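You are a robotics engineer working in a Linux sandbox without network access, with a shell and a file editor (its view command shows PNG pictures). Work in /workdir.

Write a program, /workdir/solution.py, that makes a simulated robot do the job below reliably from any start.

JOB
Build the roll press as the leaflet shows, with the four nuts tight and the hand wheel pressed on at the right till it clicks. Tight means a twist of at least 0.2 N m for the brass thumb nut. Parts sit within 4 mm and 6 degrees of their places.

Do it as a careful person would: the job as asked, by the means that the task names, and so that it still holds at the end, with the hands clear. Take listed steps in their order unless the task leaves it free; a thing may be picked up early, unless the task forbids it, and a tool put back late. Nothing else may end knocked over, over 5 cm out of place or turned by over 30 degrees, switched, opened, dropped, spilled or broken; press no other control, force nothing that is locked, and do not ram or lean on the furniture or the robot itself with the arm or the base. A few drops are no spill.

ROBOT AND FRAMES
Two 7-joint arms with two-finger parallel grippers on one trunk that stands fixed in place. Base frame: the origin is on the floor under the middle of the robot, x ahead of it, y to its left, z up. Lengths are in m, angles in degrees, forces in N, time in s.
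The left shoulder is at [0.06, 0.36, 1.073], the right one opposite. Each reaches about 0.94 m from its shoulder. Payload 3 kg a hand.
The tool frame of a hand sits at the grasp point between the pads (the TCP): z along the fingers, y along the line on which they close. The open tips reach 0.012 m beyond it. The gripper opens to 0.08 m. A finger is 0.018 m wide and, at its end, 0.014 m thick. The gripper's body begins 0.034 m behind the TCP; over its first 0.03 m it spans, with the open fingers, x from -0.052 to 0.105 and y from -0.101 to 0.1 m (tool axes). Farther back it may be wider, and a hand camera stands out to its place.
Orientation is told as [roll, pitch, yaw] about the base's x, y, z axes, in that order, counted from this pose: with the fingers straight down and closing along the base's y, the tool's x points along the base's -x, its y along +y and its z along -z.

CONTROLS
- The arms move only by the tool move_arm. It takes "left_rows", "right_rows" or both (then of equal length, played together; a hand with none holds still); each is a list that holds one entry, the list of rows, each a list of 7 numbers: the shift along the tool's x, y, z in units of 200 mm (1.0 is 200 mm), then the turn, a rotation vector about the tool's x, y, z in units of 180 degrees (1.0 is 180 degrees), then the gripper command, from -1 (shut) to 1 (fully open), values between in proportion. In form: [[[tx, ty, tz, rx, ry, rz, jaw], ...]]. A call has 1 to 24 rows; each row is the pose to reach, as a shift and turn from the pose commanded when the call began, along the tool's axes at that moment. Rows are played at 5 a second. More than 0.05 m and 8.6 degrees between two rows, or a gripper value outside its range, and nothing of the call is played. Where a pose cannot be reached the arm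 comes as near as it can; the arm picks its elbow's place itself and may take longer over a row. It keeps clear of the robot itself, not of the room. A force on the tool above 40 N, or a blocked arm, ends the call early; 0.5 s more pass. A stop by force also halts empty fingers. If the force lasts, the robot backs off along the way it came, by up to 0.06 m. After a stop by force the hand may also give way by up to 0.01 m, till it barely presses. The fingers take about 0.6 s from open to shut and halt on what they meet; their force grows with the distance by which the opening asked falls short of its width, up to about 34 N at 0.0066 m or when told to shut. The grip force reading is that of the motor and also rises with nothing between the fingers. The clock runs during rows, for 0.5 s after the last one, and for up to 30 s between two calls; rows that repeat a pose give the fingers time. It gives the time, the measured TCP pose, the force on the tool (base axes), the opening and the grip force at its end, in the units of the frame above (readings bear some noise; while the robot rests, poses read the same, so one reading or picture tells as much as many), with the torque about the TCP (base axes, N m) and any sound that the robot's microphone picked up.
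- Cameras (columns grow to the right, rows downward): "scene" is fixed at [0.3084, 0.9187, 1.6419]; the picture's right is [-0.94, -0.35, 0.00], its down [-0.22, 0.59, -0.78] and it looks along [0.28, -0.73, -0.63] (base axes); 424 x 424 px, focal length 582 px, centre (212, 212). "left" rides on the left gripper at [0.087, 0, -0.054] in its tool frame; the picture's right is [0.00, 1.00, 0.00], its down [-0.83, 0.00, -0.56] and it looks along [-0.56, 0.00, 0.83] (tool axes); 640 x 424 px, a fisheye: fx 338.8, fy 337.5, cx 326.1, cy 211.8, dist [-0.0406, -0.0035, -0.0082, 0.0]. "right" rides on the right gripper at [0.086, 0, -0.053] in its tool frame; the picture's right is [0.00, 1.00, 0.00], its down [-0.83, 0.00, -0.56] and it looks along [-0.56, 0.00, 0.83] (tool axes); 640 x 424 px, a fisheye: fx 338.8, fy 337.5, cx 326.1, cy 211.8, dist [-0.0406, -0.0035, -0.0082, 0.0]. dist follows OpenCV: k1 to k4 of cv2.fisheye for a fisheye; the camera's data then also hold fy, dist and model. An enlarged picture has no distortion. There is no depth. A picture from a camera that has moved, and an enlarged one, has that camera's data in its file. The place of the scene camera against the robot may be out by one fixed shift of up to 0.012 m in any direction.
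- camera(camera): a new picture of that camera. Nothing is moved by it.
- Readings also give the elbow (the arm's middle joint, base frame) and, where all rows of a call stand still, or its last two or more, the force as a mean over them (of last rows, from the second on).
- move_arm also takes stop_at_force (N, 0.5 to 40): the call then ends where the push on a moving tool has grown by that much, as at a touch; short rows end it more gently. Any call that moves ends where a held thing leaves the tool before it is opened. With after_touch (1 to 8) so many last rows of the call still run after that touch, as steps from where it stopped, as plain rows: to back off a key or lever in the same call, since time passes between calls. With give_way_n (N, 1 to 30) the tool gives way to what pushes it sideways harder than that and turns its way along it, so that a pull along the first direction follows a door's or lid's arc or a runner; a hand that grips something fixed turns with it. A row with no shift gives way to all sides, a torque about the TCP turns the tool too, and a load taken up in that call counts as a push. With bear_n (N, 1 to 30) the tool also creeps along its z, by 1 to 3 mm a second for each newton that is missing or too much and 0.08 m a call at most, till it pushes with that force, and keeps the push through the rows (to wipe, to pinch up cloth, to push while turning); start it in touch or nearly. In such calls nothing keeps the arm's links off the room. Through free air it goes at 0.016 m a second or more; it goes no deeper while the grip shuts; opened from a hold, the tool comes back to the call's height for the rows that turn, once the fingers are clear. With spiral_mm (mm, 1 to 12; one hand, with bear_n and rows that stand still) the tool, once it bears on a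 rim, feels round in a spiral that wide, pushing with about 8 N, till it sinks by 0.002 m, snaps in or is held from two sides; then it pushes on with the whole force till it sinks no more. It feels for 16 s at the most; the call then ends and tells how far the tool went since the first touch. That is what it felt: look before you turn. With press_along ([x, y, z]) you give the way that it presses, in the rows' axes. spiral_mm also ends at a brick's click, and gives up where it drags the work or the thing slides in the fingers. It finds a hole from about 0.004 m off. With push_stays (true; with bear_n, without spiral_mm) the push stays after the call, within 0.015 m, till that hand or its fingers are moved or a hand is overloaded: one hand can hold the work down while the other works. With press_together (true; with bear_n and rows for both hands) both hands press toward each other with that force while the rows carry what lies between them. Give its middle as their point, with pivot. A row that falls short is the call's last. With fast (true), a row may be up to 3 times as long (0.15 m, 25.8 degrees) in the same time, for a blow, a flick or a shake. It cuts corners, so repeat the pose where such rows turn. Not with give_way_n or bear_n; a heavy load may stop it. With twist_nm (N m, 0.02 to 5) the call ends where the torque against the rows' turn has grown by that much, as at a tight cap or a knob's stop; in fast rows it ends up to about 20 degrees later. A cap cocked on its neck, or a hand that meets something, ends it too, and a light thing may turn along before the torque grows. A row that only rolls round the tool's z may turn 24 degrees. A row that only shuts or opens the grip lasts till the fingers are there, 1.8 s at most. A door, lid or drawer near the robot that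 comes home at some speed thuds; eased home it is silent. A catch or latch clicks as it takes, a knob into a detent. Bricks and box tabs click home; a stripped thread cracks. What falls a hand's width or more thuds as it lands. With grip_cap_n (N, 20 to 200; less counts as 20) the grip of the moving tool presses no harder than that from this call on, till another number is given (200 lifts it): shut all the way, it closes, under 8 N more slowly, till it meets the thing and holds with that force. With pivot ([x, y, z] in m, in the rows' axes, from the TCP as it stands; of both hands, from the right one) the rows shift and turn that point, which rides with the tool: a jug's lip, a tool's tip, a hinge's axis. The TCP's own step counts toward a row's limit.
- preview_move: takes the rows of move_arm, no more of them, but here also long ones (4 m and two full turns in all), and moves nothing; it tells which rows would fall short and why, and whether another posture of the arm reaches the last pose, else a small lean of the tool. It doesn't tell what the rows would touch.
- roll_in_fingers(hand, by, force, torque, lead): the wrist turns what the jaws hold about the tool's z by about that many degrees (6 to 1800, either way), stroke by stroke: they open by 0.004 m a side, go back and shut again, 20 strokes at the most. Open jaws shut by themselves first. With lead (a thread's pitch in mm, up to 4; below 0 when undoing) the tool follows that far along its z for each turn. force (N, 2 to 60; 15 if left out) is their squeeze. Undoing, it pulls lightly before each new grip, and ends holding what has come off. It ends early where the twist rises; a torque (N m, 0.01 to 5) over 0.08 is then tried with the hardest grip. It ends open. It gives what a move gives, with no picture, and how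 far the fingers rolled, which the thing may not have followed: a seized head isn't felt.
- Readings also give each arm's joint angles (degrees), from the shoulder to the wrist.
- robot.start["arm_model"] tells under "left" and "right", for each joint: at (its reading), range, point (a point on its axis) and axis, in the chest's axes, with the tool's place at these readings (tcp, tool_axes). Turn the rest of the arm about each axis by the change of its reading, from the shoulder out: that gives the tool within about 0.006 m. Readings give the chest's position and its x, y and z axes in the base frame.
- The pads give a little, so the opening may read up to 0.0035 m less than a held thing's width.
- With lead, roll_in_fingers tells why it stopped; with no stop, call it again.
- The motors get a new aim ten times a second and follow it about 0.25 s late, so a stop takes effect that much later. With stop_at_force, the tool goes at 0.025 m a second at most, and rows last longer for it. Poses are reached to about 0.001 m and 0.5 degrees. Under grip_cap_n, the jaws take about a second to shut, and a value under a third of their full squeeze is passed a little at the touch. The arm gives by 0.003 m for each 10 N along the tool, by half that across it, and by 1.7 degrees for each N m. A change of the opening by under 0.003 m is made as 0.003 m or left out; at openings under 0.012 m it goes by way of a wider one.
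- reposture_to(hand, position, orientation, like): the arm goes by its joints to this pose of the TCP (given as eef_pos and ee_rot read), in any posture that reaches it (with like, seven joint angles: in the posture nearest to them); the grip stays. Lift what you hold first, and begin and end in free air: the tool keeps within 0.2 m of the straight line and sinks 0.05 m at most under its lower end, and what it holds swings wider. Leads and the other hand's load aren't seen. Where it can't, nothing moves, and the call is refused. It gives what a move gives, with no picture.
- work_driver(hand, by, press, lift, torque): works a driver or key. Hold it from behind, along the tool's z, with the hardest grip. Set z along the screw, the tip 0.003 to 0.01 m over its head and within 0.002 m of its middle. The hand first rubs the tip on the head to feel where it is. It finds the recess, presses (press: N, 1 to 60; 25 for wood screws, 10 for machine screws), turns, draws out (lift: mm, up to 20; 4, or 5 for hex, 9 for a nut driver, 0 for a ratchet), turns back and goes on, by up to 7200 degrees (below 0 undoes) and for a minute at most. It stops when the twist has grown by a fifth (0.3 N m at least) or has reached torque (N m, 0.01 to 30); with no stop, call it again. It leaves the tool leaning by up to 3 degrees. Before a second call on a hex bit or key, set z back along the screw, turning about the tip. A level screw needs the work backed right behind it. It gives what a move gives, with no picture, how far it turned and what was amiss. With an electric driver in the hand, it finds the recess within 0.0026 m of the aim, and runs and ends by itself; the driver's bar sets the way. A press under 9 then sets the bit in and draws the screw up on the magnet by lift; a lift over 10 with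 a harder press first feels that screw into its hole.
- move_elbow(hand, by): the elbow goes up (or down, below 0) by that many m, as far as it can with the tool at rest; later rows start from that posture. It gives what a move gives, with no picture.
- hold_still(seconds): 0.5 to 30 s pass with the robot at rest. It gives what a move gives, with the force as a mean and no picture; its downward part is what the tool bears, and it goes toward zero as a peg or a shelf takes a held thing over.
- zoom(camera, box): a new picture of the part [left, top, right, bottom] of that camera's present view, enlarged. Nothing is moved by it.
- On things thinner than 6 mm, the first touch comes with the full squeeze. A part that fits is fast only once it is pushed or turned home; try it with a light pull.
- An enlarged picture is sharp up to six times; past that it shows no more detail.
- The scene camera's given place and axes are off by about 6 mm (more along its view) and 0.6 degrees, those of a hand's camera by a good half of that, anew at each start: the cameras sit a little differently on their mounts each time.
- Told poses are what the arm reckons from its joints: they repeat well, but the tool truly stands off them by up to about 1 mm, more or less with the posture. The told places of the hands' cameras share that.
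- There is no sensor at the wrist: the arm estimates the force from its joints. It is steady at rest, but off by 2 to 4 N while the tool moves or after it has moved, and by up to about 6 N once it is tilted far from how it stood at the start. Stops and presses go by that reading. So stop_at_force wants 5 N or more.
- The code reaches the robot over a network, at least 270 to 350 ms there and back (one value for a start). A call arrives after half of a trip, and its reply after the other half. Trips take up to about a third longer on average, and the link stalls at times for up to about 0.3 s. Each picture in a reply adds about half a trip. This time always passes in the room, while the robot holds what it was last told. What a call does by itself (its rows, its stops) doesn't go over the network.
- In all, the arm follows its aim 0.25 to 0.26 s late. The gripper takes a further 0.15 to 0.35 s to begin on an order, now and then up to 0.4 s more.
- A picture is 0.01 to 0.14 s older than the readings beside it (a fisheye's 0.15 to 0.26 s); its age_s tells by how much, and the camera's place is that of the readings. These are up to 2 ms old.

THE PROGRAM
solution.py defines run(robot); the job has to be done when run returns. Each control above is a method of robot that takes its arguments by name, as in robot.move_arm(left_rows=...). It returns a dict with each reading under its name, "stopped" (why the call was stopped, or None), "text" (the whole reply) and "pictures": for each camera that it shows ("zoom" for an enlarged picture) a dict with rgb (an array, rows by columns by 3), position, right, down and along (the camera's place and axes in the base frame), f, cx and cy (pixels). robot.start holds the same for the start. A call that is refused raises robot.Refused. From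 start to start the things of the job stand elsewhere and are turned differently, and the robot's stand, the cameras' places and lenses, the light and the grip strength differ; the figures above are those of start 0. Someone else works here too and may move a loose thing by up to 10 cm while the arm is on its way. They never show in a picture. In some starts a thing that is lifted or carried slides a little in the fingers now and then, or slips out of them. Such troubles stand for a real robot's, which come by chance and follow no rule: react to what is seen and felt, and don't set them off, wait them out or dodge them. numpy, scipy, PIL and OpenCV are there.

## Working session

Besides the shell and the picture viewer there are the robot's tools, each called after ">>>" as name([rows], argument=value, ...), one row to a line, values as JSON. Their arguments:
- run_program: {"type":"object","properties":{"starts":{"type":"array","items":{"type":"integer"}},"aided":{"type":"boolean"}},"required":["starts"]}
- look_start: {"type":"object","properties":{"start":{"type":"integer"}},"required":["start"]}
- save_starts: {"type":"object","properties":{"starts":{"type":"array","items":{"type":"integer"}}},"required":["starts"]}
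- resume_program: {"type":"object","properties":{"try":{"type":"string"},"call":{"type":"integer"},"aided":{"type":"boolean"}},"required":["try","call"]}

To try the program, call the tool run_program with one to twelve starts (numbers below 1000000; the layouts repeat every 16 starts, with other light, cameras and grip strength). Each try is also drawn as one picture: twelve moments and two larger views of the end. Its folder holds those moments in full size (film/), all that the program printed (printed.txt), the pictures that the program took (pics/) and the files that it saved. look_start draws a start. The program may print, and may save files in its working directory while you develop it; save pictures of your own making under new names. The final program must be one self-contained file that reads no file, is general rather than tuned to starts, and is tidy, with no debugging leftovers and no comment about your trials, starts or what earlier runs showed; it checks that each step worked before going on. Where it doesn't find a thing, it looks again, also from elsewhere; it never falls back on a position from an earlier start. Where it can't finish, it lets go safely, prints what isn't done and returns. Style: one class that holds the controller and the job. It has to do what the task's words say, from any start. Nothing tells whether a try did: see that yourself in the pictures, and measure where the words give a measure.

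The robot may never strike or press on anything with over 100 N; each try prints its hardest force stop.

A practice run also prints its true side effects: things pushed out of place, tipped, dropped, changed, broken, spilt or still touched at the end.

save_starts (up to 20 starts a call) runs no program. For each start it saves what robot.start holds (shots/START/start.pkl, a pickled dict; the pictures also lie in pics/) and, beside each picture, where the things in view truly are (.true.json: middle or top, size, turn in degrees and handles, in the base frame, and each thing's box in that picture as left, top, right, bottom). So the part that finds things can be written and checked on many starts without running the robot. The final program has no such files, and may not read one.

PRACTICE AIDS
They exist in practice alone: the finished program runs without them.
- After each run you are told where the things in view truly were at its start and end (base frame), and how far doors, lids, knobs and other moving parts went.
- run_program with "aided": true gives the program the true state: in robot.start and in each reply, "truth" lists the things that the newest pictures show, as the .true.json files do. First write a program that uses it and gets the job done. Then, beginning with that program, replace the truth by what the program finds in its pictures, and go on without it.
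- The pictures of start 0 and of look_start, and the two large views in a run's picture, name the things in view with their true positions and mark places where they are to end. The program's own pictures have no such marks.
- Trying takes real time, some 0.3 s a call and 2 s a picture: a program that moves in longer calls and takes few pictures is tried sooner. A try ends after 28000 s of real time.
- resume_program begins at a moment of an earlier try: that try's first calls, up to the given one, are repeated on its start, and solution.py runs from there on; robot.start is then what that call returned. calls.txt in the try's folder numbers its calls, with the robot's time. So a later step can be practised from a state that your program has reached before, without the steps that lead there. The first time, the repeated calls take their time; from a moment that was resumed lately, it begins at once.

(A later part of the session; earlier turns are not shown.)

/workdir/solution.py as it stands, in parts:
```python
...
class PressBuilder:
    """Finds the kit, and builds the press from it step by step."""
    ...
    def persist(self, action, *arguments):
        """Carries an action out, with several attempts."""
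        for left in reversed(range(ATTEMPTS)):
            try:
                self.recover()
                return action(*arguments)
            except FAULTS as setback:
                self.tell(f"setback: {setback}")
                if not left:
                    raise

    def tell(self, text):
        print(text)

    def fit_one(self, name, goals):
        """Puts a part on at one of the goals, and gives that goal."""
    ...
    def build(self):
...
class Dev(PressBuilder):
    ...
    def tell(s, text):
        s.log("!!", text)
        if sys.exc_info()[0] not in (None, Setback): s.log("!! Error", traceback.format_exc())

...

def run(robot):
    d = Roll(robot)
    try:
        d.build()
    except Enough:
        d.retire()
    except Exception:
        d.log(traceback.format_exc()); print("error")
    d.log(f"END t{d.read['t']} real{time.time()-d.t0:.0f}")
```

>>> run_program(starts=[65,55,66,68,73,74,77,78], aided=true)

```text
start 65: the program ran to its end; ended at 502 s after 187 calls; force stops 0; side effects: none; picture: runs/019_start65/film.png
truly, at the start (base frame, m): black saddle block middle [0.657, 0.058, 0.754], turned 167.0 degrees; black saddle block middle [0.65, 0.5, 0.754], turned 49.0 degrees; bronze middle block middle [0.748, 0.279, 0.757], turned 119.0 degrees; bronze middle block middle [0.627, 0.379, 0.757], turned -148.0 degrees; silver cap block middle [0.731, 0.405, 0.752], turned 87.0 degrees; silver cap block middle [0.902, 0.164, 0.752], turned 69.0 degrees; short steel roll middle [0.769, -0.199, 0.763], turned 170.0 degrees; long drive roll middle [0.702, -0.199, 0.763], turned 170.0 degrees; red die spring middle [0.648, -0.02, 0.752], turned -121.0 degrees; red die spring middle [0.746, -0.419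, 0.752], turned 42.0 degrees; red die spring middle [0.787, -0.323, 0.752], turned 75.0 degrees; red die spring middle [0.751, -0.083, 0.752], turned -92.0 degrees; brass thumb nut middle [0.843, -0.073, 0.748], turned -93.0 degrees; brass thumb nut middle [0.596, -0.04, 0.748], turned -110.0 degrees; brass thumb nut middle [0.591, -0.139, 0.748], turned -148.0 degrees; brass thumb nut middle [0.588, -0.339, 0.748], turned -72.0 degrees
truly, at the end (base frame, m): black saddle block middle [0.78, 0.048, 0.794], turned 89.0 degrees; black saddle block middle [0.78, 0.151, 0.794], turned 90.0 degrees; bronze middle block middle [0.78, 0.152, 0.825], turned -90.0 degrees; bronze middle block middle [0.78, 0.048, 0.825], turned -90.0 degrees; silver cap block middle [0.731, 0.405, 0.752], turned 87.0 degrees; silver cap block middle [0.902, 0.164, 0.752], turned 69.0 degrees; short steel roll middle [0.78, 0.099, 0.807], turned 0.0 degrees; long drive roll middle [0.78, 0.09, 0.842], turned 0.0 degrees; red die spring middle [0.648, -0.02, 0.752], turned -121.0 degrees; red die spring middle [0.746, -0.419, 0.752], turned 42.0 degrees; red die spring middle [0.787, -0.323, 0.752], turned 75.0 degrees; red die spring middle [0.76, -0.121, 0.752], turned -157.0 degrees; brass thumb nut middle [0.873, -0.136, 0.748], turned -93.0 degrees; brass thumb nut middle [0.596, -0.04, 0.748], turned -110.0 degrees; brass thumb nut middle [0.591, -0.139, 0.748], turned -148.0 degrees; brass thumb nut middle [0.588, -0.339, 0.748], turned -72.0 degrees

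start 55: the program ran to its end; ended at 535 s after 194 calls; force stops 0; side effects: none; picture: runs/019_start55/film.png
truly, at the start (base frame, m): black saddle block middle [0.718, 0.451, 0.754], turned 159.0 degrees; black saddle block middle [0.699, 0.658, 0.754], turned 40.0 degrees; bronze middle block middle [0.634, 0.482, 0.757], turned -98.0 degrees; bronze middle block middle [0.848, 0.426, 0.757], turned -55.0 degrees; silver cap block middle [0.627, 0.668, 0.752], turned -11.0 degrees; silver cap block middle [0.669, 0.262, 0.752], turned 27.0 degrees; short steel roll middle [0.842, -0.077, 0.763], turned -144.0 degrees; long drive roll middle [0.796, -0.125, 0.763], turned -144.0 degrees; red die spring middle [0.735, 0.03, 0.752], turned 108.0 degrees; red die spring middle [0.693, 0.067, 0.752], turned -47.0 degrees; red die spring middle [0.65, 0.112, 0.752], turned 70.0 degrees; red die spring middle [0.706, -0.242, 0.752], turned 145.0 degrees; brass thumb nut middle [0.685, -0.014, 0.748], turned 44.0 degrees; brass thumb nut middle [0.604, -0.023, 0.748], turned 136.0 degrees; brass thumb nut middle [0.593, -0.115, 0.748], turned -101.0 degrees; brass thumb nut middle [0.597, -0.277, 0.748], turned -144.0 degrees
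truly, at the end (base frame, m): black saddle block middle [0.78, 0.148, 0.794], turned 90.0 degrees; black saddle block middle [0.78, 0.252, 0.794], turned 90.0 degrees; bronze middle block middle [0.78, 0.252, 0.825], turned -90.0 degrees; bronze middle block middle [0.78, 0.148, 0.825], turned -90.0 degrees; silver cap block middle [0.627, 0.668, 0.752], turned -11.0 degrees; silver cap block middle [0.669, 0.262, 0.752], turned 27.0 degrees; short steel roll middle [0.78, 0.199, 0.807], turned 0.0 degrees; long drive roll middle [0.78, 0.188, 0.842], turned -180.0 degrees; red die spring middle [0.735, 0.03, 0.752], turned 108.0 degrees; red die spring middle [0.693, 0.067, 0.752], turned -47.0 degrees; red die spring middle [0.65, 0.112, 0.752], turned 70.0 degrees; red die spring middle [0.706, -0.242, 0.752], turned 145.0 degrees; brass thumb nut middle [0.685, -0.014, 0.748], turned 44.0 degrees; brass thumb nut middle [0.604, -0.023, 0.748], turned 136.0 degrees; brass thumb nut middle [0.593, -0.115, 0.748], turned -101.0 degrees; brass thumb nut middle [0.597, -0.277, 0.748], turned -144.0 degrees

start 66: the program ran to its end; ended at 467 s after 183 calls; force stops 0; side effects: none; picture: runs/019_start66/film.png
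truly, at the start (base frame, m): black saddle block middle [0.727, 0.06, 0.754], turned 154.0 degrees; black saddle block middle [0.759, 0.258, 0.754], turned 1.0 degrees; bronze middle block middle [0.707, 0.29, 0.757], turned -180.0 degrees; bronze middle block middle [0.612, 0.368, 0.757], turned 27.0 degrees; silver cap block middle [0.659, -0.06, 0.752], turned 20.0 degrees; silver cap block middle [0.839, 0.203, 0.752], turned -169.0 degrees; short steel roll middle [0.908, -0.345, 0.763], turned -173.0 degrees; long drive roll middle [0.844, -0.364, 0.763], turned -173.0 degrees; red die spring middle [0.699, -0.594, 0.752], turned 161.0 degrees; red die spring middle [0.611, -0.452, 0.752], turned -141.0 degrees; red die spring middle [0.661, 0.007, 0.752], turned -18.0 degrees; red die spring middle [0.698, -0.224, 0.752], turned 168.0 degrees; brass thumb nut middle [0.655, -0.293, 0.748], turned -151.0 degrees; brass thumb nut middle [0.601, -0.245, 0.748], turned -154.0 degrees; brass thumb nut middle [0.741, -0.425, 0.748], turned 15.0 degrees; brass thumb nut middle [0.631, -0.401, 0.748], turned 82.0 degrees
truly, at the end (base frame, m): black saddle block middle [0.779, -0.152, 0.794], turned 90.0 degrees; black saddle block middle [0.78, -0.048, 0.794], turned -90.0 degrees; bronze middle block middle [0.78, -0.152, 0.825], turned 90.0 degrees; bronze middle block middle [0.78, -0.048, 0.825], turned -90.0 degrees; silver cap block middle [0.659, -0.06, 0.752], turned 20.0 degrees; silver cap block middle [0.839, 0.203, 0.752], turned -169.0 degrees; short steel roll middle [0.78, -0.099, 0.808], turned 180.0 degrees; long drive roll middle [0.78, -0.111, 0.842], turned 0.0 degrees; red die spring middle [0.699, -0.594, 0.752], turned 161.0 degrees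; red die spring middle [0.611, -0.452, 0.752], turned -141.0 degrees; red die spring middle [0.661, 0.007, 0.752], turned -18.0 degrees; red die spring middle [0.698, -0.224, 0.752], turned 168.0 degrees; brass thumb nut middle [0.655, -0.293, 0.748], turned -151.0 degrees; brass thumb nut middle [0.601, -0.245, 0.748], turned -154.0 degrees; brass thumb nut middle [0.741, -0.425, 0.748], turned 15.0 degrees; brass thumb nut middle [0.631, -0.401, 0.748], turned 82.0 degrees

start 68: the program ran to its end; ended at 675 s after 236 calls; force stops 0; side effects: none; picture: runs/019_start68/film.png
truly, at the start (base frame, m): black saddle block middle [0.657, 0.308, 0.754], turned 44.0 degrees; black saddle block middle [0.859, 0.047, 0.754], turned 79.0 degrees; bronze middle block middle [0.612, -0.149, 0.757], turned -120.0 degrees; bronze middle block middle [0.891, 0.335, 0.757], turned -90.0 degrees; silver cap block middle [0.584, 0.325, 0.752], turned -18.0 degrees; silver cap block middle [0.763, 0.16, 0.752], turned -100.0 degrees; short steel roll middle [0.869, -0.409, 0.763], turned 173.0 degrees; long drive roll middle [0.802, -0.412, 0.763], turned 173.0 degrees; red die spring middle [0.628, -0.024, 0.752], turned 78.0 degrees; red die spring middle [0.762, -0.238, 0.752], turned -65.0 degrees; red die spring middle [0.716, -0.265, 0.752], turned 140.0 degrees; red die spring middle [0.682, -0.156, 0.752], turned 9.0 degrees; brass thumb nut middle [0.8, -0.306, 0.748], turned -84.0 degrees; brass thumb nut middle [0.605, -0.302, 0.748], turned 7.0 degrees; brass thumb nut middle [0.609, -0.382, 0.748], turned 169.0 degrees; brass thumb nut middle [0.708, -0.408, 0.748], turned -5.0 degrees
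truly, at the end (base frame, m): black saddle block middle [0.78, -0.048, 0.794], turned -90.0 degrees; black saddle block middle [0.78, -0.152, 0.794], turned -90.0 degrees; bronze middle block middle [0.78, -0.153, 0.825], turned -90.0 degrees; bronze middle block middle [0.781, -0.048, 0.825], turned -90.0 degrees; silver cap block middle [0.584, 0.325, 0.752], turned -18.0 degrees; silver cap block middle [0.763, 0.16, 0.752], turned -100.0 degrees; short steel roll middle [0.78, -0.1, 0.807], turned 0.0 degrees; long drive roll middle [0.78, -0.111, 0.842], turned 180.0 degrees; red die spring middle [0.628, -0.024, 0.752], turned 78.0 degrees; red die spring middle [0.741, -0.222, 0.752], turned -55.0 degrees; red die spring middle [0.716, -0.265, 0.752], turned 140.0 degrees; red die spring middle [0.682, -0.156, 0.752], turned 9.0 degrees; brass thumb nut middle [0.955, -0.174, 0.748], turned 170.0 degrees; brass thumb nut middle [0.605, -0.302, 0.748], turned 7.0 degrees; brass thumb nut middle [0.609, -0.382, 0.748], turned 169.0 degrees; brass thumb nut middle [0.708, -0.408, 0.748], turned -5.0 degrees

start 73: the program ran to its end; ended at 949 s after 306 calls; force stops 0; side effects: none; picture: runs/019_start73/film.png
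truly, at the start (base frame, m): black saddle block middle [0.763, 0.184, 0.754], turned -95.0 degrees; black saddle block middle [0.641, 0.235, 0.754], turned -80.0 degrees; bronze middle block middle [0.709, 0.313, 0.757], turned -104.0 degrees; bronze middle block middle [0.805, 0.376, 0.757], turned 51.0 degrees; silver cap block middle [0.677, 0.449, 0.752], turned -109.0 degrees; silver cap block middle [0.869, 0.163, 0.752], turned 42.0 degrees; short steel roll middle [0.804, -0.25, 0.763], turned 169.0 degrees; long drive roll middle [0.737, -0.248, 0.763], turned 168.0 degrees; red die spring middle [0.742, -0.376, 0.752], turned -169.0 degrees; red die spring middle [0.607, -0.084, 0.752], turned -77.0 degrees; red die spring middle [0.593, -0.149, 0.752], turned 73.0 degrees; red die spring middle [0.603, -0.009, 0.752], turned 93.0 degrees; brass thumb nut middle [0.684, 0.018, 0.748], turned -75.0 degrees; brass thumb nut middle [0.647, -0.231, 0.748], turned -55.0 degrees; brass thumb nut middle [0.647, -0.311, 0.748], turned -110.0 degrees; brass thumb nut middle [0.65, -0.417, 0.748], turned -87.0 degrees
truly, at the end (base frame, m): black saddle block middle [0.78, 0.052, 0.794], turned -90.0 degrees; black saddle block middle [0.78, -0.051, 0.794], turned 90.0 degrees; bronze middle block middle [0.78, -0.052, 0.825], turned 90.0 degrees; bronze middle block middle [0.78, 0.052, 0.825], turned 90.0 degrees; silver cap block middle [0.677, 0.449, 0.752], turned -109.0 degrees; silver cap block middle [0.869, 0.163, 0.752], turned 42.0 degrees; short steel roll middle [0.78, 0.002, 0.807], turned 180.0 degrees; long drive roll middle [0.78, -0.012, 0.842], turned 180.0 degrees; red die spring middle [0.742, -0.376, 0.752], turned -169.0 degrees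; red die spring middle [0.607, -0.084, 0.752], turned -77.0 degrees; red die spring middle [0.593, -0.149, 0.752], turned 73.0 degrees; red die spring middle [0.603, -0.009, 0.752], turned 93.0 degrees; brass thumb nut middle [0.684, 0.018, 0.748], turned -75.0 degrees; brass thumb nut middle [0.647, -0.231, 0.748], turned -55.0 degrees; brass thumb nut middle [0.647, -0.311, 0.748], turned -110.0 degrees; brass thumb nut middle [0.65, -0.417, 0.748], turned -87.0 degrees

start 74: the program ran to its end; ended at 552 s after 191 calls; force stops 0; side effects: none; picture: runs/019_start74/film.png
truly, at the start (base frame, m): black saddle block middle [0.676, 0.324, 0.754], turned -102.0 degrees; black saddle block middle [0.895, 0.262, 0.754], turned -168.0 degrees; bronze middle block middle [0.94, 0.369, 0.757], turned 64.0 degrees; bronze middle block middle [0.799, 0.384, 0.757], turned 19.0 degrees; silver cap block middle [0.732, 0.232, 0.752], turned -150.0 degrees; silver cap block middle [0.848, 0.18, 0.752], turned -116.0 degrees; short steel roll middle [0.809, -0.288, 0.763], turned 172.0 degrees; long drive roll middle [0.742, -0.289, 0.763], turned 172.0 degrees; red die spring middle [0.676, -0.059, 0.752], turned 22.0 degrees; red die spring middle [0.615, -0.152, 0.752], turned -180.0 degrees; red die spring middle [0.634, 0.019, 0.752], turned 30.0 degrees; red die spring middle [0.664, -0.454, 0.752], turned 162.0 degrees; brass thumb nut middle [0.579, -0.063, 0.748], turned -28.0 degrees; brass thumb nut middle [0.605, -0.254, 0.748], turned -41.0 degrees; brass thumb nut middle [0.615, -0.361, 0.748], turned 95.0 degrees; brass thumb nut middle [0.594, -0.434, 0.748], turned 153.0 degrees
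truly, at the end (base frame, m): black saddle block middle [0.781, 0.052, 0.794], turned -90.0 degrees; black saddle block middle [0.78, -0.052, 0.794], turned -90.0 degrees; bronze middle block middle [0.78, -0.052, 0.825], turned 90.0 degrees; bronze middle block middle [0.781, 0.052, 0.825], turned 90.0 degrees; silver cap block middle [0.732, 0.232, 0.752], turned -150.0 degrees; silver cap block middle [0.848, 0.18, 0.752], turned -116.0 degrees; short steel roll middle [0.78, 0.0, 0.807], turned 0.0 degrees; long drive roll middle [0.78, -0.011, 0.842], turned 0.0 degrees; red die spring middle [0.676, -0.059, 0.752], turned 22.0 degrees; red die spring middle [0.615, -0.152, 0.752], turned -180.0 degrees; red die spring middle [0.634, 0.019, 0.752], turned 30.0 degrees; red die spring middle [0.664, -0.454, 0.752], turned 162.0 degrees; brass thumb nut middle [0.579, -0.063, 0.748], turned -28.0 degrees; brass thumb nut middle [0.605, -0.254, 0.748], turned -41.0 degrees; brass thumb nut middle [0.615, -0.361, 0.748], turned 95.0 degrees; brass thumb nut middle [0.594, -0.434, 0.748], turned 153.0 degrees

start 77: the program ran to its end; ended at 469 s after 173 calls; force stops 0; side effects: none; picture: runs/019_start77/film.png
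truly, at the start (base frame, m): black saddle block middle [0.694, 0.277, 0.754], turned 156.0 degrees; black saddle block middle [0.83, 0.253, 0.754], turned 114.0 degrees; bronze middle block middle [0.616, 0.277, 0.757], turned -166.0 degrees; bronze middle block middle [0.749, 0.205, 0.757], turned 4.0 degrees; silver cap block middle [0.649, 0.464, 0.752], turned 131.0 degrees; silver cap block middle [0.818, 0.432, 0.752], turned 135.0 degrees; short steel roll middle [0.906, -0.259, 0.763], turned -166.0 degrees; long drive roll middle [0.844, -0.285, 0.763], turned -166.0 degrees; red die spring middle [0.626, -0.09, 0.752], turned 110.0 degrees; red die spring middle [0.635, -0.204, 0.752], turned 97.0 degrees; red die spring middle [0.66, -0.025, 0.752], turned 9.0 degrees; red die spring middle [0.58, -0.138, 0.752], turned 166.0 degrees; brass thumb nut middle [0.615, 0.01, 0.748], turned 89.0 degrees; brass thumb nut middle [0.737, -0.23, 0.748], turned -136.0 degrees; brass thumb nut middle [0.63, -0.37, 0.748], turned 37.0 degrees; brass thumb nut middle [0.658, -0.306, 0.748], turned 179.0 degrees
truly, at the end (base frame, m): black saddle block middle [0.78, 0.052, 0.794], turned -90.0 degrees; black saddle block middle [0.78, -0.052, 0.794], turned 90.0 degrees; bronze middle block middle [0.78, -0.052, 0.825], turned 90.0 degrees; bronze middle block middle [0.78, 0.052, 0.825], turned 90.0 degrees; silver cap block middle [0.649, 0.464, 0.752], turned 131.0 degrees; silver cap block middle [0.818, 0.432, 0.752], turned 135.0 degrees; short steel roll middle [0.78, 0.0, 0.807], turned 0.0 degrees; long drive roll middle [0.78, -0.01, 0.842], turned 0.0 degrees; red die spring middle [0.626, -0.09, 0.752], turned 110.0 degrees; red die spring middle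 [0.635, -0.204, 0.752], turned 97.0 degrees; red die spring middle [0.66, -0.025, 0.752], turned 9.0 degrees; red die spring middle [0.58, -0.138, 0.752], turned 166.0 degrees; brass thumb nut middle [0.615, 0.01, 0.748], turned 89.0 degrees; brass thumb nut middle [0.723, -0.292, 0.748], turned -156.0 degrees; brass thumb nut middle [0.63, -0.37, 0.748], turned 37.0 degrees; brass thumb nut middle [0.658, -0.306, 0.748], turned 179.0 degrees

start 78: the program ran to its end; ended at 481 s after 180 calls; force stops 0; side effects: none; picture: runs/019_start78/film.png
truly, at the start (base frame, m): black saddle block middle [0.767, 0.42, 0.754], turned 142.0 degrees; black saddle block middle [0.815, 0.314, 0.754], turned 175.0 degrees; bronze middle block middle [0.589, 0.374, 0.757], turned 32.0 degrees; bronze middle block middle [0.697, 0.255, 0.757], turned 43.0 degrees; silver cap block middle [0.697, 0.065, 0.752], turned -77.0 degrees; silver cap block middle [0.628, -0.049, 0.752], turned -108.0 degrees; short steel roll middle [0.82, -0.404, 0.763], turned -178.0 degrees; long drive roll middle [0.754, -0.417, 0.763], turned -178.0 degrees; red die spring middle [0.638, -0.125, 0.752], turned 55.0 degrees; red die spring middle [0.759, -0.28, 0.752], turned 83.0 degrees; red die spring middle [0.915, -0.274, 0.752], turned -151.0 degrees; red die spring middle [0.841, -0.53, 0.752], turned -147.0 degrees; brass thumb nut middle [0.673, -0.372, 0.748], turned 145.0 degrees; brass thumb nut middle [0.71, -0.25, 0.748], turned 140.0 degrees; brass thumb nut middle [0.777, -0.527, 0.748], turned -100.0 degrees; brass thumb nut middle [0.695, -0.531, 0.748], turned 16.0 degrees
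truly, at the end (base frame, m): black saddle block middle [0.78, -0.152, 0.794], turned 90.0 degrees; black saddle block middle [0.78, -0.049, 0.794], turned 90.0 degrees; bronze middle block middle [0.78, -0.049, 0.825], turned -90.0 degrees; bronze middle block middle [0.779, -0.152, 0.825], turned -90.0 degrees; silver cap block middle [0.697, 0.065, 0.752], turned -77.0 degrees; silver cap block middle [0.628, -0.049, 0.752], turned -108.0 degrees; short steel roll middle [0.779, -0.101, 0.808], turned 0.0 degrees; long drive roll middle [0.78, -0.112, 0.842], turned 180.0 degrees; red die spring middle [0.638, -0.125, 0.752], turned 55.0 degrees; red die spring middle [0.755, -0.304, 0.752], turned 97.0 degrees; red die spring middle [0.915, -0.274, 0.752], turned -151.0 degrees; red die spring middle [0.841, -0.53, 0.752], turned -147.0 degrees; brass thumb nut middle [0.673, -0.372, 0.748], turned 145.0 degrees; brass thumb nut middle [0.71, -0.25, 0.748], turned 140.0 degrees; brass thumb nut middle [0.777, -0.527, 0.748], turned -100.0 degrees; brass thumb nut middle [0.695, -0.531, 0.748], turned 16.0 degrees
```

```bash
cd /workdir; grep -h '^!!\|^==\| plan' runs/019_start73/log.txt | cut -c1-170 | sed -n 5,50p; for s in 55 65 66 68 74 77 78; do echo $s $(grep -c '!! setback' runs/019_start$s/log.txt) $(grep -c 'Error' runs/019_start$s/log.txt); done; cat dev/build.py; sed -n 1,40p dev/geo.py
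```

```text
== short roll #64 t166.8 real368
 plan[16.0s] short roll right c49 w34 pick 803.2 -257.9 769.2 78 0 -0 -> press 779.3 -7.9 814.3 90 0 -6
!! DEVDROP short roll 794.9 -180.7 892.4 82 -0 -2
!! setback: the short roll has slipped out
!! about[12s] short roll None [([0.8, -0.161, 0.76], 85)]
!! about[17s] short roll [ 800.68 -160.74  759.97] tip 4 s0.70 [([0.8, -0.161, 0.76], 85)]
== short roll #101 t281.3 real567
 plan[14.0s] short roll right c48 w34 pick 799.5 -169.2 766.6 82 -4 1 -> press 779.3 -7.9 814.3 90 0 -6
== middle #115 t338.6 real634
 plan[0.9s] middle left c17 w20 pick 803.7 376.9 767.2 -39 0 -0 -> press 779.1 51.5 916.5 0 0 -0
== middle #130 t372.2 real685
 plan[0.5s] middle left c35 w20 pick 707.9 312.5 767.2 -14 4 15 -> press 779.1 -52.5 916.5 -180 0 -15
== long roll #145 t404.4 real751
 plan[0.6s] long roll right c20 w34 pick 737.7 -244.9 765.2 78 0 -0 -> press 779.7 -7.9 845.4 90 0 -6
!! DEVDROP long roll 773.5 -38.2 946.1 89 0 -5
!! setback: the long roll has slipped out
!! about[26s] long roll None [([0.78, -0.03, 0.855], 73)]
!! about[12s] long roll None [([0.78, -0.03, 0.855], 73)]
== long roll #182 t520.3 real924
!! search long roll
!! about[16s] long roll None []
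!! about[16s] long roll None []
!! about[15s] long roll None [([0.78, -0.03, 0.855], 73)]
!! about[30s] long roll [780.65 -16.85 851.23] tip 17 s0.71 []
 plan[7.4s] long roll left c36 w34 pick 780.7 -7.7 850.5 -91 -17 -1 -> press 778.9 8.5 843.9 -90 0 -6
55 2 0
65 2 0
66 2 0
68 3 0
74 2 0
77 2 0
78 2 0
import sys
parts=['geo','kit','see','arm','main']+sys.argv[1:]
open('/workdir/solution.py','w').write(''.join(open(f'/workdir/dev/{p}.py').read() for p in parts))
"""Builds the hand roll press of the leaflet. Lengths are in m; a pose is a 4 x 4 matrix."""
import contextlib
import functools
import itertools

import cv2
import numpy as np
from scipy import ndimage, optimize
from scipy.spatial.transform import Rotation

MM = 0.001
X, Y, Z = np.eye(3)


class Record:
    """A few named values."""

    def __init__(self, **values):
        self.__dict__.update(values)


# ---------------------------------------------------------------- poses

def unit(v):
    return v / (np.linalg.norm(v, axis=-1, keepdims=True) + 1e-12)


def pose(at=(0, 0, 0), axes=np.eye(3)):
    out = np.eye(4)
    out[:3, :3], out[:3, 3] = axes, at
    return out


def turn(vector):
    """The turn by a rotation vector in degrees, as a pose."""
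    return pose(axes=Rotation.from_rotvec(np.asarray(vector, float), degrees=True).as_matrix())


def turn_of(frame):
    return Rotation.from_matrix(frame[:3, :3]).as_rotvec(degrees=True)
```

```bash
cd /workdir; cat > dev/final.py <<'E'
src=''.join(open(f'/workdir/dev/{p}.py').read() for p in ['geo','kit','see','arm','main'])
for old,new in (('''    def tell(self, text):
        print(text)

''',''),('self.tell(f"setback: {setback}")','print(f"Setback: {setback}")')):
    assert old in src; src=src.replace(old,new)
src=src.rstrip('\n')+'\n\n\ndef run(robot):\n    PressBuilder(robot).build()\n'
open('/workdir/solution.py','w').write(src)
E
python3 dev/final.py; python3 dev/lint.py | grep -v "unused local"; python3 -c "
import time; t=time.time(); import solution; print('import ok', round(time.time()-t,1))"; grep -n "open(\|pickle\|truth\|trial\b\|start [0-9]" solution.py | head; wc -l solution.py; cp -r dev /tmp/dev_020; cp solution.py /tmp/solution_020.py
```

```text
unused globals ['run']
Record unused methods []
Station unused methods []
Setback unused methods []
PressBuilder unused methods []
 unknown self. set()
long lines []
import ok 1.1
588:    def trial(rest, yaw):
595:        best = max(trial(rest, yaw) for yaw in range(0, min(period, 180), 18))
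597:            best = max(best, trial(rest, best[1] - 6), trial(rest, best[1] + 6))
703:        best = max(trials, key=lambda trial: trial.share)
1924 solution.py
```

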